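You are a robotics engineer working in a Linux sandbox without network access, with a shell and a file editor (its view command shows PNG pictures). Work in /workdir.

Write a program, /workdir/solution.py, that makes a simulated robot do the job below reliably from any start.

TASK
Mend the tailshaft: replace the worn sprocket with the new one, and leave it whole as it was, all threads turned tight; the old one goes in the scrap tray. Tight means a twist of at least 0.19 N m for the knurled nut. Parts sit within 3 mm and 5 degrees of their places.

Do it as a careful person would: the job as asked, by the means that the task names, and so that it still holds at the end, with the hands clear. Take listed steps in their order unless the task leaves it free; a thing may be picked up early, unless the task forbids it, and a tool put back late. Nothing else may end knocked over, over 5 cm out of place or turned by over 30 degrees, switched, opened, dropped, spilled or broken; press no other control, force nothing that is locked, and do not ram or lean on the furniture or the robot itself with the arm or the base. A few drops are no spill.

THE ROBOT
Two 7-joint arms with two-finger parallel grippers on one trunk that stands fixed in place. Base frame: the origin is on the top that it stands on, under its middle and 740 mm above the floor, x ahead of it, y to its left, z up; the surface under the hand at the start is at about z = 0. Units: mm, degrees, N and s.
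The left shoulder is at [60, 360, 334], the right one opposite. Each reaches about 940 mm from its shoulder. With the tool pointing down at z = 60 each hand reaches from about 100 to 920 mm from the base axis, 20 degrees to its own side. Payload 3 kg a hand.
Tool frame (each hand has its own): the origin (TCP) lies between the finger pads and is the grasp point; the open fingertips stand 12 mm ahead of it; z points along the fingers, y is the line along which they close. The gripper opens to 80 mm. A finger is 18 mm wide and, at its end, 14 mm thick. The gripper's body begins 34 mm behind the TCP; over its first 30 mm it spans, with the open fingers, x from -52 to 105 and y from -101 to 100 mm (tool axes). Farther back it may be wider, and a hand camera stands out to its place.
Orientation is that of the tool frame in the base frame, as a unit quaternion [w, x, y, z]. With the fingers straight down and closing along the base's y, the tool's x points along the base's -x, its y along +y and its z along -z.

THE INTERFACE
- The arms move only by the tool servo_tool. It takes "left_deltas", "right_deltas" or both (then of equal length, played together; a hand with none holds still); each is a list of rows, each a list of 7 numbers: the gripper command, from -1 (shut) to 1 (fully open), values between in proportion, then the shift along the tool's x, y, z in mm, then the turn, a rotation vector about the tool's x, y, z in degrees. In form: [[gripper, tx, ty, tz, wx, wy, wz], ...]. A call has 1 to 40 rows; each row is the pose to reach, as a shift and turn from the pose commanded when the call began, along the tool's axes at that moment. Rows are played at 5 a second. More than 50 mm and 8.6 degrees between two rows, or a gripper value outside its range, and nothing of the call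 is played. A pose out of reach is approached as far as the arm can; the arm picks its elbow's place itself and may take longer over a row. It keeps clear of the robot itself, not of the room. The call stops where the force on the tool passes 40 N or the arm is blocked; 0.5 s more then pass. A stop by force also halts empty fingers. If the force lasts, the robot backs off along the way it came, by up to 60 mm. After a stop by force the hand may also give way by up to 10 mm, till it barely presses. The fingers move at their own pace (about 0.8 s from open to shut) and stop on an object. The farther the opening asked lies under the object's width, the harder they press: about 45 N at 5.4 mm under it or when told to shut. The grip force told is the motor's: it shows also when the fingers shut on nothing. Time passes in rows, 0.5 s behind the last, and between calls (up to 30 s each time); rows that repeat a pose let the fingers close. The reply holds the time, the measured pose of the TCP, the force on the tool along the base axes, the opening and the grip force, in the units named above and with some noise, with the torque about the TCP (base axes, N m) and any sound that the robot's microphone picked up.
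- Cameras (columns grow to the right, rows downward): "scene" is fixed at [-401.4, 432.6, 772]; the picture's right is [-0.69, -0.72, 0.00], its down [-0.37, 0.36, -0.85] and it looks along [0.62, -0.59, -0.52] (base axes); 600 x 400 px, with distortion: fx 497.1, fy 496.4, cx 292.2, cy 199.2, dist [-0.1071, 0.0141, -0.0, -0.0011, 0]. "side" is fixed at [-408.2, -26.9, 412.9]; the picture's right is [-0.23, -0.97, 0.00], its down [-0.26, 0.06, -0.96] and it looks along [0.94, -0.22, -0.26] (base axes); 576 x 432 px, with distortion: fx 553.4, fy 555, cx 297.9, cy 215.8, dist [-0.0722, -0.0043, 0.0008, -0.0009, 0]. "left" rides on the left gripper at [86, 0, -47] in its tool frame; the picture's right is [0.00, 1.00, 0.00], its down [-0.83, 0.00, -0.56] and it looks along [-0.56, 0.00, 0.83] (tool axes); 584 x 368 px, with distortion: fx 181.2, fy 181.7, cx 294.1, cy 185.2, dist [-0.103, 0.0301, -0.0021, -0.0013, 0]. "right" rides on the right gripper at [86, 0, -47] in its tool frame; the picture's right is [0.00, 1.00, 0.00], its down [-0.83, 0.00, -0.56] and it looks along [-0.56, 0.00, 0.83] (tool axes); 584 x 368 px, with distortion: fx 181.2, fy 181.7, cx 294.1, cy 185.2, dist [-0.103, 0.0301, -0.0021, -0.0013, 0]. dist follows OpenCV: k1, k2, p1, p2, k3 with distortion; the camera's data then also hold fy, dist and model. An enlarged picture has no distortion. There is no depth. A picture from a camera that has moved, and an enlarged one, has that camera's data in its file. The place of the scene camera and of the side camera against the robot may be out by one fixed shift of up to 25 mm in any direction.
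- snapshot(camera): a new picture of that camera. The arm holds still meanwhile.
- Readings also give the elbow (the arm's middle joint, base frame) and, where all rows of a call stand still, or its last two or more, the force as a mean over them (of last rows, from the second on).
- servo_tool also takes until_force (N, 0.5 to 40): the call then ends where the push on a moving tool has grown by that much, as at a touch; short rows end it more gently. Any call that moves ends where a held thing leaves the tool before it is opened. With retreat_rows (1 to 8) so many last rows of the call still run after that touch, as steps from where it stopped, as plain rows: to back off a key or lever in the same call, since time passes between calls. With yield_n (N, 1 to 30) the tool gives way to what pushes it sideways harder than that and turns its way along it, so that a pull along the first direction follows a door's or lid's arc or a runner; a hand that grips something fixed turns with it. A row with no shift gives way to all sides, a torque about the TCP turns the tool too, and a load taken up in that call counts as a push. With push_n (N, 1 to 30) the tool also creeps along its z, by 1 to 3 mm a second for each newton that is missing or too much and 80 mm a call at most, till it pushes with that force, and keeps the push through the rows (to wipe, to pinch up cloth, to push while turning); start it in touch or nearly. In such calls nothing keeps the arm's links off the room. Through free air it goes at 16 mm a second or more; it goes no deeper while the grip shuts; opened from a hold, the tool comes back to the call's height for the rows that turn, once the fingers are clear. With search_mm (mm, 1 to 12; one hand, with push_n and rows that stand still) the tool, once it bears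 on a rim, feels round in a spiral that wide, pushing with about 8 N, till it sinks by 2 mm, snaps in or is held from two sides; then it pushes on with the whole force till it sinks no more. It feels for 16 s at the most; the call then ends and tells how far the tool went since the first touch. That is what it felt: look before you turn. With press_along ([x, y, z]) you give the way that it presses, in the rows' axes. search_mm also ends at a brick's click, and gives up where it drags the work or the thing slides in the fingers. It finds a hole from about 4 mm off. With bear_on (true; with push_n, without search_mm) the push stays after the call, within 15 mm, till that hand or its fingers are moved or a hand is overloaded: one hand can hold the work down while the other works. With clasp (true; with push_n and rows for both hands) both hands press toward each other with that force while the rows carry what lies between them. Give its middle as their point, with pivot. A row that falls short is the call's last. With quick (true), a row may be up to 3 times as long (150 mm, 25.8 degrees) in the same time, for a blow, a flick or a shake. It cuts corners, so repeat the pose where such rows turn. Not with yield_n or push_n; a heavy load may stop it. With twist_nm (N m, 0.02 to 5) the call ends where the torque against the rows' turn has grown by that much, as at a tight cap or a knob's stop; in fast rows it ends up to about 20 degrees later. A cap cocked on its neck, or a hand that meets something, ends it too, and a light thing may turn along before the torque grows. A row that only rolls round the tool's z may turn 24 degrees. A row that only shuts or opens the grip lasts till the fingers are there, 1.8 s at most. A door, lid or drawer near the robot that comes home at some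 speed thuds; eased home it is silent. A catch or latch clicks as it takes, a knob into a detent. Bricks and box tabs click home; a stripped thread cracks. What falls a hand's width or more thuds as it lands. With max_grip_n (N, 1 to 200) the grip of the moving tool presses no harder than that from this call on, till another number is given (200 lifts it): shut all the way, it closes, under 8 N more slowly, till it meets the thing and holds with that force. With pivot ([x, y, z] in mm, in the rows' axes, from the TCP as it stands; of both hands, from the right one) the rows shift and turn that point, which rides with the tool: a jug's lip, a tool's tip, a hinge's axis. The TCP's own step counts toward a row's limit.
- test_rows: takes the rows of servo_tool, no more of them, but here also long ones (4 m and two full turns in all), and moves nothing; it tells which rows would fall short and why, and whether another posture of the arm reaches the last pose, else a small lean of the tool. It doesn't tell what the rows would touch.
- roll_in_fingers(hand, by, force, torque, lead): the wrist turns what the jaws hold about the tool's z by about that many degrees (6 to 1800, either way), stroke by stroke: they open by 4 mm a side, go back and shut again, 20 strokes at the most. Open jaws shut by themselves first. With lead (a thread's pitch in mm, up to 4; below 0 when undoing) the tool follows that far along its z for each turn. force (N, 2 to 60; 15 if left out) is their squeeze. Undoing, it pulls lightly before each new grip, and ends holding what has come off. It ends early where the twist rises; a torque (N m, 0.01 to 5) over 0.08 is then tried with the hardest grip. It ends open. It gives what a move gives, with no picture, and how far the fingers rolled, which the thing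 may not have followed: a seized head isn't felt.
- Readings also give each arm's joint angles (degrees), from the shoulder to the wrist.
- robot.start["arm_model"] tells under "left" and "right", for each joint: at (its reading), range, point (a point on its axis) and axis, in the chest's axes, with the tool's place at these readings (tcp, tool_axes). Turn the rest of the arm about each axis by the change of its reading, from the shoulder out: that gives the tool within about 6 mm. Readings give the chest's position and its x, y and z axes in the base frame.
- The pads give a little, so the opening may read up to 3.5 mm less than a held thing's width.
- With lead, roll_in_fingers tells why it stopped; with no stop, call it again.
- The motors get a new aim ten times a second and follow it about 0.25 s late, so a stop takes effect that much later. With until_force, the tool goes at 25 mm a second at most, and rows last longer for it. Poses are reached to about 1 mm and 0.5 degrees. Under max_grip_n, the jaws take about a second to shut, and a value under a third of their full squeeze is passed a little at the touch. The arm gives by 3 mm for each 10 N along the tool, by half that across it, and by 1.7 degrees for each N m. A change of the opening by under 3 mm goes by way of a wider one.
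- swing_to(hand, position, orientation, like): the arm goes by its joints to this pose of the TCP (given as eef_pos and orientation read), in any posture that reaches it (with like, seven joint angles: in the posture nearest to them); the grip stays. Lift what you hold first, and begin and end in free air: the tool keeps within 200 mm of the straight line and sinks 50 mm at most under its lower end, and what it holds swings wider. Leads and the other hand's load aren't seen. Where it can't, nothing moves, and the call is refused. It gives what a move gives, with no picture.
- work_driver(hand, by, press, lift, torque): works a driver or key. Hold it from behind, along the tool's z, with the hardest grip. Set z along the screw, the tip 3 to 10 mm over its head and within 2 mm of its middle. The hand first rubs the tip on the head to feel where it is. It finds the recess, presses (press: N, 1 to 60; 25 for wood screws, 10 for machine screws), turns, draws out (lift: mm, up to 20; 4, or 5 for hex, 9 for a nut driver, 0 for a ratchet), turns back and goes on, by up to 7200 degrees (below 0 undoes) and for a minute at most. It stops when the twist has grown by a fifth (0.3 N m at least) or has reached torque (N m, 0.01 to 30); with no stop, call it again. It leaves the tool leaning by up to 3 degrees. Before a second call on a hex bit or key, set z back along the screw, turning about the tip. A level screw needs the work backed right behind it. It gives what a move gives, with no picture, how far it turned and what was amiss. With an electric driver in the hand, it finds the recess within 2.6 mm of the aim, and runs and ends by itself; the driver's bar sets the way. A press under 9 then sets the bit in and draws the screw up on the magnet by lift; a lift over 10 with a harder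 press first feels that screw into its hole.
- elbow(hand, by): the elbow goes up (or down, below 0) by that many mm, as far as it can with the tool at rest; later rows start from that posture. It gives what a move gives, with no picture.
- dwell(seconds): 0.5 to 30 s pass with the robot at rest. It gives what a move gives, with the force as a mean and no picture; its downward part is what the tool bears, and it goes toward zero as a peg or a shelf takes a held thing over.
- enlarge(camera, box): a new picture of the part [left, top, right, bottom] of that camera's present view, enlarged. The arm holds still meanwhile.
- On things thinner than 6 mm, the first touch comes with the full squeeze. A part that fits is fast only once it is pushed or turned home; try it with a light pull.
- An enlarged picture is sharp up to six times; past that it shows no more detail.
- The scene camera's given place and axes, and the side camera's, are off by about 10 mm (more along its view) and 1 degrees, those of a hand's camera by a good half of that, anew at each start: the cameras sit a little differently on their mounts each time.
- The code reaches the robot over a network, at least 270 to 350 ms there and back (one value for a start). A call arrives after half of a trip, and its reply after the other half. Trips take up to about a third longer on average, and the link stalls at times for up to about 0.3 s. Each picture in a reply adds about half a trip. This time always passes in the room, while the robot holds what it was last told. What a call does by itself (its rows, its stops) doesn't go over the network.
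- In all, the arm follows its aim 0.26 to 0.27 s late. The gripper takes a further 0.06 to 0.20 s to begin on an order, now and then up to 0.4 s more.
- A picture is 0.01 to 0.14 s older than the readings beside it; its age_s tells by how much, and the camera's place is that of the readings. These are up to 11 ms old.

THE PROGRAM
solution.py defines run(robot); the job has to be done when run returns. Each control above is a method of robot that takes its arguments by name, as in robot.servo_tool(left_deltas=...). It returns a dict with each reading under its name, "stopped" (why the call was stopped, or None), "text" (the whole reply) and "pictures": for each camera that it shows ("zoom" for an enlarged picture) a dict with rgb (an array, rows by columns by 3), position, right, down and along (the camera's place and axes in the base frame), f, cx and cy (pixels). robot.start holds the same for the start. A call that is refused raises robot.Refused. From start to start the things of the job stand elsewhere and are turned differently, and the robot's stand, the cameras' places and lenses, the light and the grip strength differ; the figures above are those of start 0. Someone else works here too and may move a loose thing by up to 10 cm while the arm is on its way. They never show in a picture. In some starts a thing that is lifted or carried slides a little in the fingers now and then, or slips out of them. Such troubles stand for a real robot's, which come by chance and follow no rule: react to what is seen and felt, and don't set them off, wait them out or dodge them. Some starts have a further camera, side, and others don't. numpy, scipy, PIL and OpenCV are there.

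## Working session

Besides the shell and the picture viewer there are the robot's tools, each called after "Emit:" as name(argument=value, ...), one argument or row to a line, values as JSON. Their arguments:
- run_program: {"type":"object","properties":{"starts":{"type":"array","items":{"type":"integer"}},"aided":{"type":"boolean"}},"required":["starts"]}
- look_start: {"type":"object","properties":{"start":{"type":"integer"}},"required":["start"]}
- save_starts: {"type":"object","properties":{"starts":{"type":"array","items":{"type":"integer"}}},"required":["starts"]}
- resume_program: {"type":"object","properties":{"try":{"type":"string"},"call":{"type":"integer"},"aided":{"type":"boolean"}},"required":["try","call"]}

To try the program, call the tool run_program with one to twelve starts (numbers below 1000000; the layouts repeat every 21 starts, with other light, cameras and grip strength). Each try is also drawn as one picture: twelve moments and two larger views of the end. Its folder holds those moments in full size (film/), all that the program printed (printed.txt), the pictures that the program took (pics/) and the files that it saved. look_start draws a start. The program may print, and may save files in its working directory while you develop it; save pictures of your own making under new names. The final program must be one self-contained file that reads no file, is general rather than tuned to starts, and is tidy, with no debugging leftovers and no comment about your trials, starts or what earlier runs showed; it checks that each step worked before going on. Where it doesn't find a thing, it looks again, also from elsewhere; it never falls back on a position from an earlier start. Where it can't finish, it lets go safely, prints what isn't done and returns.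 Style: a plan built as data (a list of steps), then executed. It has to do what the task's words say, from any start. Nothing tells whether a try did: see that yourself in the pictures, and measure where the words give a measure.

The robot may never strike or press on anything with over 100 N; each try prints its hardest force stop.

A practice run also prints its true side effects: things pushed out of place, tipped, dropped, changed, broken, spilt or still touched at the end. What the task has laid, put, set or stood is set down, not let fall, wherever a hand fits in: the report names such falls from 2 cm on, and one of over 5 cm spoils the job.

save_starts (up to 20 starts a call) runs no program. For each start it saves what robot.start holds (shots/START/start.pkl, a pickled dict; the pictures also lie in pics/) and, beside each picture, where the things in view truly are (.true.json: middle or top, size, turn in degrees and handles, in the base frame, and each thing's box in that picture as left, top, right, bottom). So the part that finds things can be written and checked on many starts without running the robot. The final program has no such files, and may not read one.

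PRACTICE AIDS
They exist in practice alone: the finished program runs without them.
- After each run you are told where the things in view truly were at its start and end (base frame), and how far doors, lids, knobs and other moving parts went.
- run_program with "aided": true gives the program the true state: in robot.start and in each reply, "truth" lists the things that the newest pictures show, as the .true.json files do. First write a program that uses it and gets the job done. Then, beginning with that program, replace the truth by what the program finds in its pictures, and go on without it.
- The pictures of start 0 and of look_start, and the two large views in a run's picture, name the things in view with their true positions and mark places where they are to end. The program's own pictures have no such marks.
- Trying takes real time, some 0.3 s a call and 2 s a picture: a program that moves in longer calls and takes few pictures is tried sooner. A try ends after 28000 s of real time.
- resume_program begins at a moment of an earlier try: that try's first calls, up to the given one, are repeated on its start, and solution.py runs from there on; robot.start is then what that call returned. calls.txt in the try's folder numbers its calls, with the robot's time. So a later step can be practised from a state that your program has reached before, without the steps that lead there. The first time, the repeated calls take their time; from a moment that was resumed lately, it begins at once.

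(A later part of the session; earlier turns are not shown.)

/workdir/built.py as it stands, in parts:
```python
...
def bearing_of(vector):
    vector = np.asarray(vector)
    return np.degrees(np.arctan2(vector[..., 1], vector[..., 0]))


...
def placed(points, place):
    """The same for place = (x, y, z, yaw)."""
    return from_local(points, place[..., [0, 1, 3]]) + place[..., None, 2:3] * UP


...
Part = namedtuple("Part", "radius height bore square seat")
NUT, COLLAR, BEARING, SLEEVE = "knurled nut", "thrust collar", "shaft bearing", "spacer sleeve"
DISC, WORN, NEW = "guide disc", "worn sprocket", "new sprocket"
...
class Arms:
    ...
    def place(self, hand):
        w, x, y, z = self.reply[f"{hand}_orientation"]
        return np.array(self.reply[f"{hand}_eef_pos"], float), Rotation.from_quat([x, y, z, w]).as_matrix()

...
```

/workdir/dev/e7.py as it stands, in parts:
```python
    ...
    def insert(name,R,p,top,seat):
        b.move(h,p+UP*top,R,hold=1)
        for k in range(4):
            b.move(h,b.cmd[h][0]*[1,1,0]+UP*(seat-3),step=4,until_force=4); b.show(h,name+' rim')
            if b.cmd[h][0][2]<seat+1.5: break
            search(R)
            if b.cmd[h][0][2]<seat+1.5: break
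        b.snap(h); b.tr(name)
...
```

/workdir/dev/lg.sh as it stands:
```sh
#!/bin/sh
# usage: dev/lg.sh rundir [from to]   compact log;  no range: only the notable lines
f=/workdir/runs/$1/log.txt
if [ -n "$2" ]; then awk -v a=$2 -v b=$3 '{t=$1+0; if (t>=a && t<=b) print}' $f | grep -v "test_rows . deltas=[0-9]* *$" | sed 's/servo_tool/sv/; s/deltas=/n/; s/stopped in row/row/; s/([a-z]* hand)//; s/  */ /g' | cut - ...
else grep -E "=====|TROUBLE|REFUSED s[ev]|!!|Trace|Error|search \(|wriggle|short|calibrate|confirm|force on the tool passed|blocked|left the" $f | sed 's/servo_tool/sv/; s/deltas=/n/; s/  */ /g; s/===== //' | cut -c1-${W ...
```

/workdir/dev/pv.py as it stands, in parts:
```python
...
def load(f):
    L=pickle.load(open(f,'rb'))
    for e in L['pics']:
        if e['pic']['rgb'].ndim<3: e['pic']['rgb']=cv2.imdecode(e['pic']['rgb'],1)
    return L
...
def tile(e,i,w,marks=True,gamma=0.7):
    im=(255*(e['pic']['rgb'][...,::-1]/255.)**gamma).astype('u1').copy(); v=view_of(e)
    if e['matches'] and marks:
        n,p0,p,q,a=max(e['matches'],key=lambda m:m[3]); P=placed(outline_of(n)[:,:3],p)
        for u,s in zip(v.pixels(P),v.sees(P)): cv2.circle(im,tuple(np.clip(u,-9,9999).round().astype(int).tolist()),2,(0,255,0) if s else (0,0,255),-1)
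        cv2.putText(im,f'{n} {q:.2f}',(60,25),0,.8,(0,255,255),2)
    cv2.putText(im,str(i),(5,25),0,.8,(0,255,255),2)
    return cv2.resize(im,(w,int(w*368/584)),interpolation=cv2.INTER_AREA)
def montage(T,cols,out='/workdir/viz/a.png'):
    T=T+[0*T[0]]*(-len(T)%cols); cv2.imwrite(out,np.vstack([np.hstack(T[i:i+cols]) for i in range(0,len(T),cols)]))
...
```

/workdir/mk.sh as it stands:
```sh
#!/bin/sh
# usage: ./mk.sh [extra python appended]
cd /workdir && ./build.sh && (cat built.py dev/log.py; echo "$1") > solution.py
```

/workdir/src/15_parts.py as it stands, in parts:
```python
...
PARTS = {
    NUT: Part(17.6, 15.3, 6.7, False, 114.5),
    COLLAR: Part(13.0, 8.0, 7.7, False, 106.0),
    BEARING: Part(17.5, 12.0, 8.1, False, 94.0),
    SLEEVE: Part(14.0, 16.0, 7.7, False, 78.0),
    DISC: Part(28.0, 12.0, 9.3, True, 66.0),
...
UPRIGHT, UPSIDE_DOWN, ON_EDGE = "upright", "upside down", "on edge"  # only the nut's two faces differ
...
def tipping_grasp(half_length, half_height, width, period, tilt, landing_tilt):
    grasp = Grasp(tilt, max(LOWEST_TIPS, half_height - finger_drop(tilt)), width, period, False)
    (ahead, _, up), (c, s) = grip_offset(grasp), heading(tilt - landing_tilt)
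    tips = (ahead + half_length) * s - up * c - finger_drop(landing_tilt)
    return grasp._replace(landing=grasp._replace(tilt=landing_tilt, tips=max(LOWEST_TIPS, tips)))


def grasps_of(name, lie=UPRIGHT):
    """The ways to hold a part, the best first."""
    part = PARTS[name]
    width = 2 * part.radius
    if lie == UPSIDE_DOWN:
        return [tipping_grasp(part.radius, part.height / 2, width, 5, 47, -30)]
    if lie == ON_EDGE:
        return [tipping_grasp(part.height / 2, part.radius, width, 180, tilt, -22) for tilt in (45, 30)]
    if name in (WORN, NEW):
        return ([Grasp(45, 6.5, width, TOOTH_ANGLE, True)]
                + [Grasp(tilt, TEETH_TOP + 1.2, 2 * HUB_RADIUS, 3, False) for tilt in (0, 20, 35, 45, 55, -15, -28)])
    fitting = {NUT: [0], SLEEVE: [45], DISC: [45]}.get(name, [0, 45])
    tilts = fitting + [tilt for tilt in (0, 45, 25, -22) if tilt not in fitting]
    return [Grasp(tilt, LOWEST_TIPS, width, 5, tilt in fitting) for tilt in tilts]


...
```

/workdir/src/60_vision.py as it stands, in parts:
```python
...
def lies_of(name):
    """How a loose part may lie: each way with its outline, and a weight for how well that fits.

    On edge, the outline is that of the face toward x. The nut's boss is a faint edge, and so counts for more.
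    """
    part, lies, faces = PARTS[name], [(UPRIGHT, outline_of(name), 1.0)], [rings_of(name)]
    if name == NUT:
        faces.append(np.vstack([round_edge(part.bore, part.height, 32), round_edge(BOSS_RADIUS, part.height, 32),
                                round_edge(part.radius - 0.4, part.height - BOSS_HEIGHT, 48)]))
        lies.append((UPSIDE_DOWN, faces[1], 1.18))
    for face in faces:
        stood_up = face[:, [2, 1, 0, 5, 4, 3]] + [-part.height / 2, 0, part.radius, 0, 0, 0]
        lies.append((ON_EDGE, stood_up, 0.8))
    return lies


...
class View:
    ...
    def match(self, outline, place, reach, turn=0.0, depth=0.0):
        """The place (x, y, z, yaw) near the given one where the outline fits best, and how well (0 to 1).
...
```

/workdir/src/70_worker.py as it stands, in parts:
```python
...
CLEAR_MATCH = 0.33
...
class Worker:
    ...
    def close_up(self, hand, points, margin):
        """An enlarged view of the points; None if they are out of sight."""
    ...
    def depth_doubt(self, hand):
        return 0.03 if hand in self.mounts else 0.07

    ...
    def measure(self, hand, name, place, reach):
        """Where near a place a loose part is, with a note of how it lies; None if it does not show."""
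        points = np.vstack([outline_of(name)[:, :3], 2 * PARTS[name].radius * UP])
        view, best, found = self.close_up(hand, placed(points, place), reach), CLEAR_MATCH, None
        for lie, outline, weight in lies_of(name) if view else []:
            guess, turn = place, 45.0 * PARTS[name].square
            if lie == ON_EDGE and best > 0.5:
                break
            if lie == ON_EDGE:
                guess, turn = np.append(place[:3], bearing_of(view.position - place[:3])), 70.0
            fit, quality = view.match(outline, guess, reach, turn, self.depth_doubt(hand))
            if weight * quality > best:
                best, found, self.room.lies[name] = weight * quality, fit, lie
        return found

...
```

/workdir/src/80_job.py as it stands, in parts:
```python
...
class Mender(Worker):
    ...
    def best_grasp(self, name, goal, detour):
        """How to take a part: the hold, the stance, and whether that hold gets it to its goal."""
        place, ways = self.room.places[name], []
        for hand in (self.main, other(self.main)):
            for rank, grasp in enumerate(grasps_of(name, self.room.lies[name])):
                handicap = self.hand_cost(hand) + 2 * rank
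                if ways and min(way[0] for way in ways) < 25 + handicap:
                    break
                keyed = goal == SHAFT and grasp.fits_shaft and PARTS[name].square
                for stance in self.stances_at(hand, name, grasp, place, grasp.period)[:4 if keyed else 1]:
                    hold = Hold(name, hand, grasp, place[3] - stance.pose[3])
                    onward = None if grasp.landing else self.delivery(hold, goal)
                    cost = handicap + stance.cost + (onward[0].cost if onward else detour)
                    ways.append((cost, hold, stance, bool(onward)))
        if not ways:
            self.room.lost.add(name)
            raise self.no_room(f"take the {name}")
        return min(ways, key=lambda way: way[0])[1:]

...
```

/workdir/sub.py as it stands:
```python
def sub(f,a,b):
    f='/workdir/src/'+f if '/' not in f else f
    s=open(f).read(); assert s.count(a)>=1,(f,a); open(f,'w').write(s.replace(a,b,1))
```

View /workdir/viz/a.png

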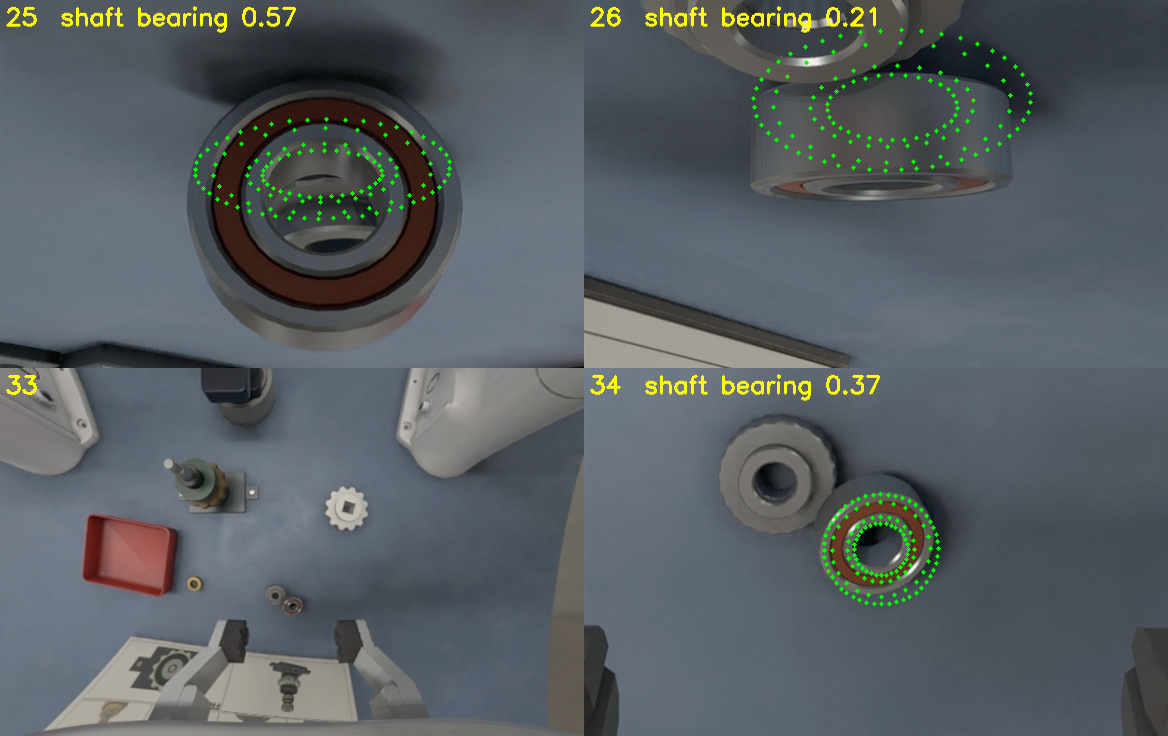

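```bash
cd /workdir && for s in 1 5 12; do echo == $s; grep -E "match knurled nut.*tilt 90|^ *[0-9.]+ pick knurled|capsize knurled|RIGHTED knurled|capsized knurled" runs/021_start$s/log.txt | sed 's/from \[[^]]*\]//; s/knurled nut//; s/  */ /g' | cut -c1-120; done; python3 - <<'E'
exec(open('/workdir/dev/pv.py').read().split("if __name__")[0])
T=[]
for f,ii in (('1',(10,18)),('12',(10,13,17)),('5',(10,))):
    L=load(f'data/r21_{f}.pkl')
    T+=[tile(L['pics'][i],f'{f}:{i}',400,marks=False) for i in ii]
montage(T,3)
E
```

```text
== 1
 176.9 capsize [379.2 -82.9 16.4 75.0 47.0]
 204.7 match -> [385.3 -78.6 0.0 75.0] q 0.21 true [384.0, -86.0, 18.0] yaw -16.0 tilt 90
 204.7 match -> [383.7 -90.8 -0.0 75.0] q 0.18 true [384.0, -86.0, 18.0] yaw -16.0 tilt 90
 204.7 match -> [382.8 -86.0 0.0 67.0] q 0.47 true [384.0, -86.0, 18.0] yaw -16.0 tilt 90
 204.7 match -> [383.9 -85.0 0.0 75.2] q 0.32 true [384.0, -86.0, 18.0] yaw -16.0 tilt 90
 204.7 capsized on edge [382.8 -86.0 0.0 67.0] true [384.0, -86.0, 18.0] yaw -16.0 tilt 90
 204.7 capsize [381.8 -88.3 17.6 67.0 45.0]
 232.7 capsized upside down [382.5 -77.3 0.0 60.0] true [382.0, -79.0, 8.0] yaw -47.0 tilt 180
 232.7 pick left tilt 47 w 35.2 pose [381.7 -80.2 16.4 75.0 47.0] cost 14
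 260.6 RIGHTED upright [386.9 -52.9 0.0 0.0] true [387.0, -53.0, 8.0] yaw 21.0 tilt 0
 260.6 capsize [386.9 -55.9 16.4 90.0 47.0]
 293.6 match -> [375.5 -70.2 0.0 60.0] q 0.24 true [369.0, -79.0, 17.0] yaw -26.0 tilt 90
 293.6 match -> [367.6 -84.9 0.0 60.0] q 0.11 true [369.0, -79.0, 17.0] yaw -26.0 tilt 90
 293.6 match -> [369.0 -78.7 0.0 65.2] q 0.43 true [369.0, -79.0, 17.0] yaw -26.0 tilt 90
 293.6 match -> [368.4 -79.3 0.0 58.9] q 0.32 true [369.0, -79.0, 17.0] yaw -26.0 tilt 90
 293.6 capsized on edge [369.0 -78.7 0.0 65.2] true [369.0, -79.0, 17.0] yaw -26.0 tilt 90
 293.6 pick left tilt 30 w 35.2 pose [369.0 -78.7 17.6 65.2 30.0] cost 5
 321.5 pick left tilt 47 w 35.2 pose [377.9 -85.7 16.4 75.0 47.0] cost 14
 349.2 RIGHTED upright [393.0 -57.9 0.0 0.0] true [393.0, -59.0, 8.0] yaw -29.0 tilt 0
== 5
 159.8 capsize [377.7 -181.9 16.4 400.0 47.0]
 185.7 match -> [378.1 -180.4 0.0 135.0] q 0.26 true [382.0, -185.0, 18.0] yaw 46.0 tilt 90
 185.7 match -> [386.0 -190.1 0.0 135.0] q 0.21 true [382.0, -185.0, 18.0] yaw 46.0 tilt 90
 185.7 match -> [382.9 -185.5 0.0 132.2] q 0.43 true [382.0, -185.0, 18.0] yaw 46.0 tilt 90
 185.7 match -> [383.7 -188.3 0.0 118.2] q 0.27 true [382.0, -185.0, 18.0] yaw 46.0 tilt 90
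 185.7 capsized on edge [382.9 -185.5 0.0 132.2] true [382.0, -185.0, 18.0] yaw 46.0 tilt 90
 185.7 capsize [381.3 -183.7 17.6 312.2 45.0]
 216.5 capsized upright [373.7 -20.1 0.0 165.0] true [373.0, -20.0, 8.0] yaw -67.0 tilt 0
 216.5 RIGHTED upright [373.7 -20.2 0.0 0.0] true [373.0, -20.0, 8.0] yaw -67.0 tilt 0
 216.5 capsize [371.8 -22.5 16.4 50.0 47.0]
 245.3 capsized upright [404.3 -199.9 0.0 0.0] true [405.0, -201.0, 8.0] yaw 26.0 tilt 0
 245.3 RIGHTED upright [404.4 -200.0 0.0 0.0] true [405.0, -201.0, 8.0] yaw 26.0 tilt 0
== 12
 185.7 capsize [340.0 -3.0 16.4 90.0 47.0]
 212.3 match -> [340.6 2.7 0.0 60.0] q 0.20 true [337.0, -3.0, 18.0] yaw -33.0 tilt 90
 212.3 match -> [334.0 -9.2 0.0 60.0] q 0.17 true [337.0, -3.0, 18.0] yaw -33.0 tilt 90
 212.3 match -> [336.7 -4.0 0.0 56.8] q 0.45 true [337.0, -3.0, 18.0] yaw -33.0 tilt 90
 212.3 match -> [337.2 -3.4 0.0 56.4] q 0.27 true [337.0, -3.0, 18.0] yaw -33.0 tilt 90
 212.3 capsized on edge [336.7 -4.0 0.0 56.8] true [337.0, -3.0, 18.0] yaw -33.0 tilt 90
 212.3 capsize [335.3 -6.1 17.6 56.8 45.0]
 240.6 capsized upside down [341.9 0.7 0.0 60.0] true [342.0, 1.0, 8.0] yaw -109.0 tilt 180
 240.6 pick left tilt 47 w 35.2 pose [341.9 -2.3 16.4 90.0 47.0] cost 14
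 269.5 match -> [326.3 -8.1 0.0 30.0] q 0.14 true [331.0, 0.0, 17.0] yaw 148.0 tilt 90
 269.5 match -> [325.5 -7.5 0.0 30.0] q 0.17 true [331.0, 0.0, 17.0] yaw 148.0 tilt 90
 269.5 match -> [326.9 -12.2 0.0 77.1] q 0.33 true [331.0, 0.0, 17.0] yaw 148.0 tilt 90
 269.5 match -> [329.3 -2.0 0.0 58.0] q 0.49 true [331.0, 0.0, 17.0] yaw 148.0 tilt 90
 269.5 pick left tilt 30 w 35.2 pose [329.3 -2.0 17.6 58.0 30.0] cost 8
 299.8 RIGHTED upright [342.8 7.5 0.0 0.0] true [343.0, 8.0, 8.0] yaw 119.0 tilt 0
 299.8 capsize [342.0 4.6 16.4 75.0 47.0]
 329.7 match -> [340.7 3.2 0.0 60.0] q 0.20 true [338.0, -2.0, 18.0] yaw 150.0 tilt 90
 329.7 match -> [334.5 -9.7 0.0 60.0] q 0.14 true [338.0, -2.0, 18.0] yaw 150.0 tilt 90
 329.7 match -> [336.9 -3.5 0.0 62.4] q 0.45 true [338.0, -2.0, 18.0] yaw 150.0 tilt 90
 329.7 match -> [337.3 -2.1 0.0 60.2] q 0.26 true [338.0, -2.0, 18.0] yaw 150.0 tilt 90
 329.7 capsized on edge [336.9 -3.5 0.0 62.4] true [338.0, -2.0, 18.0] yaw 150.0 tilt 90
 329.7 pick left tilt 30 w 35.2 pose [336.9 -3.5 17.6 62.4 30.0] cost 6
 360.5 pick left tilt 47 w 35.2 pose [340.7 -5.9 16.4 75.0 47.0] cost 14
 368.3 RIGHTED upright [341.3 -2.7 0.0 0.0] true [342.0, -3.0, 8.0] yaw -151.0 tilt 180
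```

View /workdir/viz/a.png

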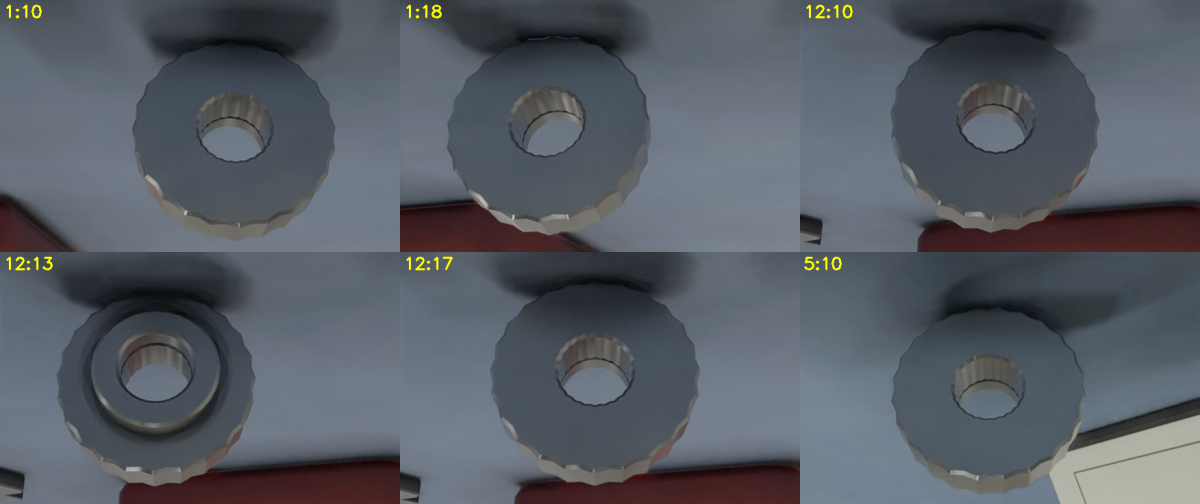

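```bash
cd /workdir && python3 - <<'E'
import sys; sys.path.insert(0,'/workdir')
from sub import sub
sub('15_parts.py','''        return [tipping_grasp(part.height / 2, part.radius, width, 180, tilt, -22) for tilt in (45, 30)]''',
'''        return [tipping_grasp(part.height / 2, part.radius, width, period, tilt, -22)
                for period in (360, 180) for tilt in (30, 45)]''')
sub('60_vision.py','''    On edge, the outline is that of the face toward x. The nut's boss is a faint edge, and so counts for more.
''','''    On edge, its top faces away from its x. The nut's boss is a faint edge, and so counts for more.
''')
sub('60_vision.py','''        lies.append((UPSIDE_DOWN, faces[1], 1.18))
    for face in faces:
        stood_up = face[:, [2, 1, 0, 5, 4, 3]] + [-part.height / 2, 0, part.radius, 0, 0, 0]
        lies.append((ON_EDGE, stood_up, 0.8))''','''        lies.append((UPSIDE_DOWN, faces[1], 1.25))
    for face, side in zip(faces, (-1, 1)):
        stood_up = face[:, [2, 1, 0, 5, 4, 3]] + [-part.height / 2, 0, part.radius, 0, 0, 0]
        lies.append((ON_EDGE, stood_up * [side, 1, 1, side, 1, 1], 0.85))''')
sub('70_worker.py','''        view, best, found = self.close_up(hand, placed(points, place), reach), CLEAR_MATCH, None
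        for lie, outline, weight in lies_of(name) if view else []:
            guess, turn = place, 45.0 * PARTS[name].square
            if lie == ON_EDGE and best > 0.5:
                break
            if lie == ON_EDGE:
                guess, turn = np.append(place[:3], bearing_of(view.position - place[:3])), 70.0
            fit, quality = view.match(outline, guess, reach, turn, self.depth_doubt(hand))
            if weight * quality > best:
                best, found, self.room.lies[name] = weight * quality, fit, lie
        return found''','''        view, known = self.close_up(hand, placed(points, place), reach), self.room.lies[name]
        best, found = 0.0, None
        for lie, outline, weight in lies_of(name) if view else []:
            guess, turn = place, 45.0 * PARTS[name].square
            if lie == ON_EDGE and best > 0.55:
                break
            if lie == ON_EDGE:
                facing_camera = bearing_of((view.position - place[:3]) * outline[:, 0].mean())
                guess, turn = np.append(place[:3], facing_camera), 70.0
            fit, quality = view.match(outline, guess, reach, turn, self.depth_doubt(hand))
            score = quality * weight * (1.1 if lie == known else 1.0)
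            if score > best and quality * min(weight, 1.0) > CLEAR_MATCH:
                best, found, self.room.lies[name] = score, fit, lie
        return found''')
sub('80_job.py','''                if ways and min(way[0] for way in ways) < 25 + handicap:''','''                if ways and (grasp.landing or min(way[0] for way in ways) < 25 + handicap):''')
E
./mk.sh "JPG=1"
```

```text
1743 built.py
```

Emit:
run_program(
  starts=[6,9,10,11,13,15,2,14,16,17,19,20],
  aided=true,
)

```text
start 6: the program ran to its end; ended at 791 s after 326 calls; force stops 0; side effects: none; picture: runs/022_start6/film.png
truly, at the start (base frame, mm): guide disc middle [223.0, -202.0, 32.0], turned -45.0 degrees; new sprocket middle [204.0, -47.0, 14.0], turned 177.0 degrees; guide disc middle [223.0, -202.0, 72.0], turned -45.0 degrees; spacer sleeve middle [223.0, -202.0, 86.0], turned -45.0 degrees; shaft bearing middle [223.0, -202.0, 100.0], turned -45.0 degrees; thrust collar middle [223.0, -202.0, 110.0], turned -45.0 degrees; knurled nut middle [223.0, -202.0, 122.0], turned -45.0 degrees; worn sprocket middle [223.0, -202.0, 52.0], turned -45.0 degrees; scrap tray top [435.0, -346.0, 4.0], turned -35.0 degrees; leaflet middle [416.0, 3.0, 133.0], turned -47.0 degrees; scrap tray middle [435.0, -346.0, 15.0], turned -35.0 degrees
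truly, at the end (base frame, mm): guide disc middle [223.0, -202.0, 32.0], turned -46.0 degrees; new sprocket middle [223.0, -202.0, 52.0], turned -45.0 degrees; guide disc middle [223.0, -202.0, 72.0], turned -45.0 degrees; spacer sleeve middle [223.0, -202.0, 86.0], turned -24.0 degrees; shaft bearing middle [223.0, -202.0, 100.0], turned -75.0 degrees; thrust collar middle [223.0, -202.0, 110.0], turned -53.0 degrees; knurled nut middle [223.0, -202.0, 122.0], turned 64.0 degrees; worn sprocket middle [433.0, -349.0, 18.0], turned -110.0 degrees; scrap tray top [435.0, -346.0, 4.0], turned -35.0 degrees
The tailshaft is mended.

start 9: the program ran to its end; ended at 887 s after 411 calls; force stops 0; side effects: none; picture: runs/022_start9/film.png
truly, at the start (base frame, mm): guide disc middle [131.0, 11.0, 32.0], turned 45.0 degrees; new sprocket middle [36.0, -161.0, 14.0], turned -75.0 degrees; guide disc middle [131.0, 11.0, 72.0], turned 45.0 degrees; spacer sleeve middle [131.0, 11.0, 86.0], turned 45.0 degrees; shaft bearing middle [131.0, 11.0, 100.0], turned 45.0 degrees; thrust collar middle [131.0, 11.0, 110.0], turned 45.0 degrees; knurled nut middle [131.0, 11.0, 122.0], turned 45.0 degrees; worn sprocket middle [131.0, 11.0, 52.0], turned 45.0 degrees; scrap tray top [303.0, 79.0, 4.0], turned 81.0 degrees
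truly, at the end (base frame, mm): guide disc middle [131.0, 11.0, 32.0], turned 45.0 degrees; new sprocket middle [131.0, 10.0, 52.0], turned 45.0 degrees; guide disc middle [131.0, 11.0, 72.0], turned 45.0 degrees; spacer sleeve middle [131.0, 11.0, 86.0], turned 45.0 degrees; shaft bearing middle [131.0, 11.0, 100.0], turned 150.0 degrees; thrust collar middle [131.0, 11.0, 110.0], turned 45.0 degrees; knurled nut middle [131.0, 11.0, 122.0], turned 138.0 degrees; worn sprocket middle [306.0, 83.0, 18.0], turned 165.0 degrees; scrap tray top [303.0, 79.0, 4.0], turned 81.0 degrees
Trying again, as the new sprocket did not get there.
The tailshaft is mended.

start 10: the program ran to its end; ended at 734 s after 303 calls; force stops 0; side effects: none; picture: runs/022_start10/film.png
truly, at the start (base frame, mm): guide disc middle [223.0, -202.0, 32.0], turned -45.0 degrees; new sprocket middle [152.0, 86.0, 14.0], turned 69.0 degrees; guide disc middle [223.0, -202.0, 72.0], turned -45.0 degrees; spacer sleeve middle [223.0, -202.0, 86.0], turned -45.0 degrees; shaft bearing middle [223.0, -202.0, 100.0], turned -45.0 degrees; thrust collar middle [223.0, -202.0, 110.0], turned -45.0 degrees; knurled nut middle [223.0, -202.0, 122.0], turned -45.0 degrees; worn sprocket middle [223.0, -202.0, 52.0], turned -45.0 degrees; scrap tray top [448.0, -339.0, 4.0], turned -63.0 degrees; leaflet middle [468.0, -39.0, 133.0], turned -45.0 degrees
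truly, at the end (base frame, mm): guide disc middle [223.0, -201.0, 32.0], turned -44.0 degrees; new sprocket middle [223.0, -202.0, 52.0], turned 45.0 degrees; guide disc middle [223.0, -202.0, 72.0], turned -46.0 degrees; spacer sleeve middle [223.0, -201.0, 86.0], turned -158.0 degrees; shaft bearing middle [223.0, -201.0, 100.0], turned -53.0 degrees; thrust collar middle [223.0, -202.0, 110.0], turned -33.0 degrees; knurled nut middle [223.0, -202.0, 122.0], turned 101.0 degrees; worn sprocket middle [441.0, -338.0, 18.0], turned -99.0 degrees; scrap tray top [448.0, -339.0, 4.0], turned -63.0 degrees
The tailshaft is mended.

start 11: the program ran to its end; ended at 716 s after 301 calls; force stops 0; side effects: none; picture: runs/022_start11/film.png
truly, at the start (base frame, mm): guide disc middle [223.0, 202.0, 32.0], turned -135.0 degrees; new sprocket middle [310.0, 338.0, 14.0], turned 168.0 degrees; guide disc middle [223.0, 202.0, 72.0], turned -135.0 degrees; spacer sleeve middle [223.0, 202.0, 86.0], turned -135.0 degrees; shaft bearing middle [223.0, 202.0, 100.0], turned -135.0 degrees; thrust collar middle [223.0, 202.0, 110.0], turned -135.0 degrees; knurled nut middle [223.0, 202.0, 122.0], turned -135.0 degrees; worn sprocket middle [223.0, 202.0, 52.0], turned -135.0 degrees; scrap tray top [66.0, 162.0, 4.0], turned -138.0 degrees
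truly, at the end (base frame, mm): guide disc middle [223.0, 202.0, 32.0], turned -135.0 degrees; new sprocket middle [223.0, 202.0, 52.0], turned -134.0 degrees; guide disc middle [222.0, 202.0, 72.0], turned -45.0 degrees; spacer sleeve middle [223.0, 201.0, 86.0], turned -126.0 degrees; shaft bearing middle [223.0, 201.0, 100.0], turned -136.0 degrees; thrust collar middle [223.0, 201.0, 110.0], turned 172.0 degrees; knurled nut middle [223.0, 202.0, 122.0], turned 51.0 degrees; worn sprocket middle [72.0, 160.0, 18.0], turned 166.0 degrees; scrap tray top [66.0, 162.0, 4.0], turned -138.0 degrees
Trying again, as the guide disc has left the fingers.
The tailshaft is mended.

start 13: the program ran to its end; ended at 799 s after 324 calls; force stops 0; side effects: none; picture: runs/022_start13/film.png
truly, at the start (base frame, mm): guide disc middle [131.0, 11.0, 32.0], turned 45.0 degrees; new sprocket middle [-81.0, -208.0, 14.0], turned 137.0 degrees; guide disc middle [131.0, 11.0, 72.0], turned 45.0 degrees; spacer sleeve middle [131.0, 11.0, 86.0], turned 45.0 degrees; shaft bearing middle [131.0, 11.0, 100.0], turned 45.0 degrees; thrust collar middle [131.0, 11.0, 110.0], turned 45.0 degrees; knurled nut middle [131.0, 11.0, 122.0], turned 45.0 degrees; worn sprocket middle [131.0, 11.0, 52.0], turned 45.0 degrees; scrap tray top [289.0, 59.0, 4.0], turned 31.0 degrees; scrap tray middle [289.0, 59.0, 15.0], turned 31.0 degrees
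truly, at the end (base frame, mm): guide disc middle [131.0, 10.0, 32.0], turned 45.0 degrees; new sprocket middle [131.0, 10.0, 52.0], turned 45.0 degrees; guide disc middle [130.0, 11.0, 72.0], turned -135.0 degrees; spacer sleeve middle [131.0, 10.0, 86.0], turned 46.0 degrees; shaft bearing middle [131.0, 10.0, 100.0], turned 179.0 degrees; thrust collar middle [131.0, 11.0, 110.0], turned -126.0 degrees; knurled nut middle [131.0, 11.0, 122.0], turned -83.0 degrees; worn sprocket middle [290.0, 62.0, 18.0], turned -149.0 degrees; scrap tray top [289.0, 59.0, 4.0], turned 31.0 degrees
The tailshaft is mended.

start 15: the program ran to its end; ended at 170 s after 80 calls; force stops 0; side effects: none; picture: runs/022_start15/film.png
truly, at the start (base frame, mm): guide disc middle [223.0, -202.0, 32.0], turned -45.0 degrees; new sprocket middle [278.0, -129.0, 14.0], turned 129.0 degrees; guide disc middle [223.0, -202.0, 72.0], turned -45.0 degrees; spacer sleeve middle [223.0, -202.0, 86.0], turned -45.0 degrees; shaft bearing middle [223.0, -202.0, 100.0], turned -45.0 degrees; thrust collar middle [223.0, -202.0, 110.0], turned -45.0 degrees; knurled nut middle [223.0, -202.0, 122.0], turned -45.0 degrees; worn sprocket middle [223.0, -202.0, 52.0], turned -45.0 degrees; scrap tray top [393.0, -329.0, 4.0], turned -74.0 degrees; leaflet middle [476.0, -26.0, 133.0], turned -27.0 degrees; scrap tray middle [393.0, -329.0, 15.0], turned -74.0 degrees
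truly, at the end (base frame, mm): guide disc middle [223.0, -202.0, 32.0], turned -45.0 degrees; new sprocket middle [278.0, -129.0, 14.0], turned 129.0 degrees; guide disc middle [223.0, -202.0, 72.0], turned -45.0 degrees; spacer sleeve middle [223.0, -202.0, 86.0], turned -45.0 degrees; shaft bearing middle [223.0, -202.0, 100.0], turned -45.0 degrees; thrust collar middle [223.0, -202.0, 110.0], turned -45.0 degrees; knurled nut middle [350.0, -192.0, 8.0], turned 125.0 degrees; worn sprocket middle [223.0, -202.0, 52.0], turned -45.0 degrees; scrap tray top [393.0, -329.0, 4.0], turned -74.0 degrees
Trying again, as the knurled nut has left the fingers.
Trying again, as there is no room to take the knurled nut.
Trying again, as there is no room to take the knurled nut.
Trying again, as there is no room to take the knurled nut.
Trying again, as there is no room to take the knurled nut.
Trying again, as there is no room to take the knurled nut.
Stopped, as there is no room to take the knurled nut. Not done: take the knurled nut off; take the thrust collar off; take the shaft bearing off; take the spacer sleeve off; take the guide disc off; lay the worn sprocket in the scrap tray; put the new sprocket on; put the guide disc on; put the spacer sleeve on; put the shaft bearing on; put the thrust collar on; put the knurled nut on; tighten the knurled nut; see that the worn sprocket still lies in the scrap tray.

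start 2: the program ran to its end; ended at 770 s after 317 calls; force stops 0; side effects: none; picture: runs/022_start2/film.png
truly, at the start (base frame, mm): guide disc middle [152.0, -131.0, 32.0], turned -45.0 degrees; new sprocket middle [41.0, -189.0, 14.0], turned 33.0 degrees; guide disc middle [152.0, -131.0, 72.0], turned -45.0 degrees; spacer sleeve middle [152.0, -131.0, 86.0], turned -45.0 degrees; shaft bearing middle [152.0, -131.0, 100.0], turned -45.0 degrees; thrust collar middle [152.0, -131.0, 110.0], turned -45.0 degrees; knurled nut middle [152.0, -131.0, 122.0], turned -45.0 degrees; worn sprocket middle [152.0, -131.0, 52.0], turned -45.0 degrees; scrap tray top [260.0, -276.0, 4.0], turned -61.0 degrees; leaflet middle [446.0, -17.0, 133.0], turned -25.0 degrees
truly, at the end (base frame, mm): guide disc middle [152.0, -131.0, 32.0], turned -45.0 degrees; new sprocket middle [152.0, -131.0, 52.0], turned 45.0 degrees; guide disc middle [152.0, -131.0, 72.0], turned -45.0 degrees; spacer sleeve middle [152.0, -131.0, 86.0], turned -45.0 degrees; shaft bearing middle [152.0, -130.0, 100.0], turned 14.0 degrees; thrust collar middle [152.0, -131.0, 110.0], turned -97.0 degrees; knurled nut middle [152.0, -131.0, 122.0], turned -177.0 degrees; worn sprocket middle [259.0, -273.0, 18.0], turned -177.0 degrees; scrap tray top [260.0, -276.0, 4.0], turned -61.0 degrees
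The tailshaft is mended.

start 14: the program ran to its end; ended at 699 s after 306 calls; force stops 0; side effects: none; picture: runs/022_start14/film.png
truly, at the start (base frame, mm): guide disc middle [223.0, 202.0, 32.0], turned -135.0 degrees; new sprocket middle [196.0, 430.0, 14.0], turned -36.0 degrees; guide disc middle [223.0, 202.0, 72.0], turned -135.0 degrees; spacer sleeve middle [223.0, 202.0, 86.0], turned -135.0 degrees; shaft bearing middle [223.0, 202.0, 100.0], turned -135.0 degrees; thrust collar middle [223.0, 202.0, 110.0], turned -135.0 degrees; knurled nut middle [223.0, 202.0, 122.0], turned -135.0 degrees; worn sprocket middle [223.0, 202.0, 52.0], turned -135.0 degrees; scrap tray top [64.0, 164.0, 4.0], turned -141.0 degrees
truly, at the end (base frame, mm): guide disc middle [223.0, 201.0, 32.0], turned -136.0 degrees; new sprocket middle [223.0, 202.0, 52.0], turned -46.0 degrees; guide disc middle [223.0, 202.0, 72.0], turned -135.0 degrees; spacer sleeve middle [223.0, 202.0, 86.0], turned -119.0 degrees; shaft bearing middle [222.0, 201.0, 100.0], turned -150.0 degrees; thrust collar middle [223.0, 201.0, 110.0], turned -165.0 degrees; knurled nut middle [223.0, 202.0, 122.0], turned -62.0 degrees; worn sprocket middle [83.0, 176.0, 18.0], turned 93.0 degrees; scrap tray top [64.0, 164.0, 4.0], turned -141.0 degrees
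The tailshaft is mended.

start 16: the program ran to its end; ended at 685 s after 305 calls; force stops 0; side effects: none; picture: runs/022_start16/film.png
truly, at the start (base frame, mm): guide disc middle [223.0, -202.0, 32.0], turned -45.0 degrees; new sprocket middle [79.0, -142.0, 14.0], turned -112.0 degrees; guide disc middle [223.0, -202.0, 72.0], turned -45.0 degrees; spacer sleeve middle [223.0, -202.0, 86.0], turned -45.0 degrees; shaft bearing middle [223.0, -202.0, 100.0], turned -45.0 degrees; thrust collar middle [223.0, -202.0, 110.0], turned -45.0 degrees; knurled nut middle [223.0, -202.0, 122.0], turned -45.0 degrees; worn sprocket middle [223.0, -202.0, 52.0], turned -45.0 degrees; scrap tray top [401.0, -312.0, 4.0], turned -81.0 degrees; leaflet middle [487.0, 27.0, 133.0], turned -34.0 degrees; scrap tray middle [401.0, -312.0, 15.0], turned -81.0 degrees
truly, at the end (base frame, mm): guide disc middle [223.0, -202.0, 32.0], turned -45.0 degrees; new sprocket middle [223.0, -202.0, 52.0], turned -136.0 degrees; guide disc middle [223.0, -202.0, 72.0], turned -45.0 degrees; spacer sleeve middle [223.0, -201.0, 86.0], turned -74.0 degrees; shaft bearing middle [223.0, -201.0, 100.0], turned -11.0 degrees; thrust collar middle [222.0, -201.0, 110.0], turned -60.0 degrees; knurled nut middle [223.0, -202.0, 122.0], turned 109.0 degrees; worn sprocket middle [399.0, -311.0, 18.0], turned 75.0 degrees; scrap tray top [401.0, -312.0, 4.0], turned -81.0 degrees
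The tailshaft is mended.

start 17: the program ran to its end; ended at 754 s after 333 calls; force stops 0; side effects: none; picture: runs/022_start17/film.png
truly, at the start (base frame, mm): guide disc middle [223.0, 202.0, 32.0], turned -135.0 degrees; new sprocket middle [317.0, 302.0, 14.0], turned 138.0 degrees; guide disc middle [223.0, 202.0, 72.0], turned -135.0 degrees; spacer sleeve middle [223.0, 202.0, 86.0], turned -135.0 degrees; shaft bearing middle [223.0, 202.0, 100.0], turned -135.0 degrees; thrust collar middle [223.0, 202.0, 110.0], turned -135.0 degrees; knurled nut middle [223.0, 202.0, 122.0], turned -135.0 degrees; worn sprocket middle [223.0, 202.0, 52.0], turned -135.0 degrees; scrap tray top [38.0, 179.0, 4.0], turned -116.0 degrees
truly, at the end (base frame, mm): guide disc middle [223.0, 202.0, 32.0], turned -135.0 degrees; new sprocket middle [223.0, 202.0, 52.0], turned 135.0 degrees; guide disc middle [223.0, 202.0, 72.0], turned -134.0 degrees; spacer sleeve middle [223.0, 201.0, 86.0], turned -129.0 degrees; shaft bearing middle [223.0, 201.0, 100.0], turned 150.0 degrees; thrust collar middle [223.0, 201.0, 110.0], turned -97.0 degrees; knurled nut middle [223.0, 202.0, 122.0], turned -108.0 degrees; worn sprocket middle [40.0, 179.0, 18.0], turned -94.0 degrees; scrap tray top [38.0, 179.0, 4.0], turned -116.0 degrees; leaflet middle [543.0, 66.0, 133.0], turned -148.0 degrees
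The tailshaft is mended.

start 19: the program ran to its end; ended at 745 s after 343 calls; force stops 0; side effects: none; picture: runs/022_start19/film.png
truly, at the start (base frame, mm): guide disc middle [215.0, -50.0, 32.0], turned -90.0 degrees; new sprocket middle [205.0, 71.0, 14.0], turned -16.0 degrees; guide disc middle [215.0, -50.0, 72.0], turned -90.0 degrees; spacer sleeve middle [215.0, -50.0, 86.0], turned -90.0 degrees; shaft bearing middle [215.0, -50.0, 100.0], turned -90.0 degrees; thrust collar middle [215.0, -50.0, 110.0], turned -90.0 degrees; knurled nut middle [215.0, -50.0, 122.0], turned -90.0 degrees; worn sprocket middle [215.0, -50.0, 52.0], turned -90.0 degrees; scrap tray top [357.0, -214.0, 4.0], turned -75.0 degrees; leaflet middle [582.0, -100.0, 133.0], turned -89.0 degrees; scrap tray middle [357.0, -214.0, 15.0], turned -75.0 degrees
truly, at the end (base frame, mm): guide disc middle [215.0, -50.0, 32.0], turned -91.0 degrees; new sprocket middle [215.0, -50.0, 52.0], turned -90.0 degrees; guide disc middle [215.0, -50.0, 72.0], turned -90.0 degrees; spacer sleeve middle [215.0, -50.0, 86.0], turned -11.0 degrees; shaft bearing middle [215.0, -50.0, 100.0], turned -75.0 degrees; thrust collar middle [215.0, -50.0, 110.0], turned -67.0 degrees; knurled nut middle [215.0, -50.0, 132.0], turned -6.0 degrees; worn sprocket middle [363.0, -211.0, 18.0], turned -26.0 degrees; scrap tray top [357.0, -214.0, 4.0], turned -75.0 degrees
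Trying again, as there is no room to turn the nut.
Trying again, as there is no room to turn the nut.
Trying again, as there is no room to turn the nut.
Stopped, as there is no room to turn the nut. Not done: tighten the knurled nut; see that the worn sprocket still lies in the scrap tray.

start 20: the program ran to its end; ended at 704 s after 298 calls; force stops 0; side effects: none; picture: runs/022_start20/film.png
truly, at the start (base frame, mm): guide disc middle [223.0, -202.0, 32.0], turned -45.0 degrees; new sprocket middle [178.0, -54.0, 14.0], turned 106.0 degrees; guide disc middle [223.0, -202.0, 72.0], turned -45.0 degrees; spacer sleeve middle [223.0, -202.0, 86.0], turned -45.0 degrees; shaft bearing middle [223.0, -202.0, 100.0], turned -45.0 degrees; thrust collar middle [223.0, -202.0, 110.0], turned -45.0 degrees; knurled nut middle [223.0, -202.0, 122.0], turned -45.0 degrees; worn sprocket middle [223.0, -202.0, 52.0], turned -45.0 degrees; scrap tray top [451.0, -316.0, 4.0], turned -54.0 degrees; leaflet middle [481.0, -2.0, 133.0], turned -53.0 degrees; scrap tray middle [451.0, -316.0, 15.0], turned -54.0 degrees
truly, at the end (base frame, mm): guide disc middle [223.0, -202.0, 32.0], turned -46.0 degrees; new sprocket middle [223.0, -201.0, 52.0], turned 135.0 degrees; guide disc middle [223.0, -202.0, 72.0], turned 45.0 degrees; spacer sleeve middle [223.0, -202.0, 86.0], turned -110.0 degrees; shaft bearing middle [223.0, -201.0, 100.0], turned -75.0 degrees; thrust collar middle [223.0, -202.0, 110.0], turned -75.0 degrees; knurled nut middle [223.0, -202.0, 122.0], turned -157.0 degrees; worn sprocket middle [449.0, -318.0, 18.0], turned -81.0 degrees; scrap tray top [451.0, -316.0, 4.0], turned -54.0 degrees
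Trying again, as the knurled nut has left the fingers.
The tailshaft is mended.
```

```bash
cd /workdir && for s in 6 9 10 11 13 15 2 14 16 17 19 20; do cp runs/022_start$s/log.pkl data/r22_$s.pkl; done; W=210 dev/lg.sh 022_start15 120 175 | head -70
```

```text
 123.9 #50 sv l n11 max_grip_n=30.0 [222.4 -200.4 136.9 -84.1 0.2] w 35.0 F [3.7 -0.3 0.3] 
 126.6 #51 sv l n9 [222.5 -202.2 137.7 84.5 -0.1] w 34.7 F [0.6 -5.1 0.9] 
 131.4 #52 sv l n11 max_grip_n=30.0 [222.5 -200.2 137.3 -83.9 0.1] w 35.6 F [2.4 1.9 0.6] 
 134.0 #53 sv l n9 [222.5 -203.0 138.3 84.4 -0.4] w 35.6 F [4.7 -7.9 0.6] 
 135.3 #54 sv l n1 until_force=4 [222.5 -203.0 138.3 84.6 -0.6] w 35.6 F [1.4 -6.4 0.9] STOP row 1 : touch 
 136.3 #55 sv l n1 until_force=20 [222.5 -203.0 138.3 84.5 -0.2] w 35.6 F [4.2 -8.8 0.6] 
 140.9 #56 sv l n11 max_grip_n=30.0 [222.3 -199.7 138.5 -83.9 0.2] w 35.2 F [-0.2 -0.2 0.0] 
 143.6 #57 sv l n9 [222.6 -202.1 139.2 84.3 -0.1] w 34.7 F [0.0 -4.1 0.7] 
 144.7 #58 sv l n1 until_force=4 [222.4 -201.4 142.5 84.1 -0.1] w 34.6 F [0.9 -1.9 -1.9] 
 146.2 #59 sv l n2 until_force=15 [222.2 -200.1 160.1 83.8 0.0] w 34.6 F [-0.6 -0.3 -1.3] 
 146.2 set_down ('bench',)
 146.2 approach left [400.0 -160.0 13.6 225.0 0.0] rise 40 cost 18
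 149.7 #60 swing_to l [452.0 -163.9 154.5 -144.1 14.0] w 0.0 F [0.7 0.4 0.5] q [60, 32, -11, 101, 26, 51, 70] STOP stopped : the held thing left the tool; the commanded pose is now the measured one 
 149.7 TROUBLE in approach : the knurled nut has left the fingers
 149.7 TROUBLE in set_down : the knurled nut has left the fingers
 149.7 recover ()
 151.2 #61 sv l n1 [451.6 -164.2 154.3 -144.2 14.0] w 50.0 F [-0.4 -0.7 0.5] 
 151.2 ===== take the knurled nut off
 151.2 search ('knurled nut',)
 151.2 #62 snapshot l pic 10 
 151.2 sightings scrap tray 1 views ['[391.2 -327.2 0.0 106.0] 0.84'] true [393.0, -329.0, 15.0] yaw -74.0 tilt 0
 151.2 sightings knurled nut 1 views ['[351.2 -192.0 0.0 0.0] 0.87', '[728.5 -183.8 0.0 0.0] 0.77', '[906.5 -392.0 0.0 0.0] 0.65'] true [350.0, -192.0, 8.0] yaw 125.0 tilt 180
 151.2 #63 enlarge l pic 11 
 151.2 match knurled nut from [351.2 -192.0 0.0 0.0] -> [350.8 -190.9 0.0 0.0] q 0.64 true [350.0, -192.0, 8.0] yaw 125.0 tilt 180
 151.2 match knurled nut from [351.2 -192.0 0.0 0.0] -> [349.8 -190.7 0.0 0.0] q 0.76 true [350.0, -192.0, 8.0] yaw 125.0 tilt 180
 151.2 recover ()
 154.0 #64 sv l n1 [451.6 -164.2 154.3 -144.2 14.0] w 65.9 F [-0.2 -0.7 -0.2] 
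 154.0 ===== take the knurled nut off
 154.0 search ('knurled nut',)
 154.0 #65 snapshot l pic 12 
 154.0 sightings scrap tray 1 views ['[391.4 -326.9 0.0 106.2] 0.84'] true [393.0, -329.0, 15.0] yaw -74.0 tilt 0
 154.0 sightings knurled nut 1 views ['[351.9 -191.7 0.0 0.0] 0.87', '[731.8 -206.7 0.0 0.0] 0.71', '[906.5 -392.0 0.0 0.0] 0.65'] true [350.0, -192.0, 8.0] yaw 125.0 tilt 180
 154.0 #66 enlarge l pic 13 
 154.0 match knurled nut from [351.9 -191.7 0.0 0.0] -> [350.9 -191.1 0.0 0.0] q 0.64 true [350.0, -192.0, 8.0] yaw 125.0 tilt 180
 154.0 match knurled nut from [351.9 -191.7 0.0 0.0] -> [349.9 -190.7 0.0 0.0] q 0.75 true [350.0, -192.0, 8.0] yaw 125.0 tilt 180
 154.0 recover ()
 156.8 #67 sv l n1 [451.6 -164.2 154.3 -144.2 14.0] w 80.0 F [-0.1 -0.5 0.4] 
 156.8 ===== take the knurled nut off
 156.8 search ('knurled nut',)
 156.8 #68 snapshot l pic 14 
 156.8 sightings scrap tray 1 views ['[391.2 -327.2 0.0 106.0] 0.84'] true [393.0, -329.0, 15.0] yaw -74.0 tilt 0
 156.8 sightings knurled nut 1 views ['[351.2 -192.0 0.0 0.0] 0.87', '[772.0 -235.0 0.0 0.0] 0.77', '[839.0 -459.0 0.0 0.0] 0.71'] true [350.0, -192.0, 8.0] yaw 125.0 tilt 180
 156.8 #69 enlarge l pic 15 
 156.8 match knurled nut from [351.2 -192.0 0.0 0.0] -> [350.8 -191.1 0.0 0.0] q 0.64 true [350.0, -192.0, 8.0] yaw 125.0 tilt 180
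 156.8 match knurled nut from [351.2 -192.0 0.0 0.0] -> [349.9 -190.7 0.0 0.0] q 0.76 true [350.0, -192.0, 8.0] yaw 125.0 tilt 180
 156.8 recover ()
 159.4 #70 sv l n1 [451.6 -164.3 154.3 -144.2 14.0] w 80.0 F [-0.1 -0.1 0.2] 
 159.4 ===== take the knurled nut off
 159.4 search ('knurled nut',)
 159.4 #71 snapshot l pic 16 
 159.4 sightings scrap tray 1 views ['[391.4 -326.9 0.0 106.2] 0.84'] true [393.0, -329.0, 15.0] yaw -74.0 tilt 0
 159.4 sightings knurled nut 1 views ['[351.2 -192.0 0.0 0.0] 0.87', '[772.0 -235.0 0.0 0.0] 0.77', '[741.8 -227.5 0.0 0.0] 0.71'] true [350.0, -192.0, 8.0] yaw 125.0 tilt 180
 159.4 #72 enlarge l pic 17 
 159.4 match knurled nut from [351.2 -192.0 0.0 0.0] -> [350.8 -191.1 0.0 0.0] q 0.63 true [350.0, -192.0, 8.0] yaw 125.0 tilt 180
 159.4 match knurled nut from [351.2 -192.0 0.0 0.0] -> [349.9 -190.7 0.0 0.0] q 0.76 true [350.0, -192.0, 8.0] yaw 125.0 tilt 180
 159.4 recover ()
 162.1 #73 sv l n1 [451.6 -164.2 154.3 -144.2 14.0] w 80.0 F [0.8 0.5 -0.1] 
 162.1 ===== take the knurled nut off
 162.1 search ('knurled nut',)
 162.1 #74 snapshot l pic 18 
 162.1 sightings scrap tray 1 views ['[391.2 -327.2 0.0 106.0] 0.84', '[314.2 -323.0 0.0 8.7] 0.43'] true [393.0, -329.0, 15.0] yaw -74.0 tilt 0
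 162.1 sightings knurled nut 1 views ['[351.2 -191.2 0.0 0.0] 0.87', '[772.0 -235.0 0.0 0.0] 0.77', '[746.0 -228.5 0.0 0.0] 0.71'] true [350.0, -192.0, 8.0] yaw 125.0 tilt 180
 162.1 #75 enlarge l pic 19 
 162.1 match knurled nut from [351.2 -191.2 0.0 0.0] -> [350.8 -191.1 0.0 0.0] q 0.63 true [350.0, -192.0, 8.0] yaw 125.0 tilt 180
 162.1 match knurled nut from [351.2 -191.2 0.0 0.0] -> [349.9 -190.6 0.0 0.0] q 0.76 true [350.0, -192.0, 8.0] yaw 125.0 tilt 180
 162.1 recover ()
 164.6 #76 sv l n1 [451.6 -164.3 154.3 -144.2 14.0] w 80.0 F [-0.6 -0.4 1.2] 
 164.6 ===== take the knurled nut off
 164.6 search ('knurled nut',)
 164.6 #77 snapshot l pic 20 
```

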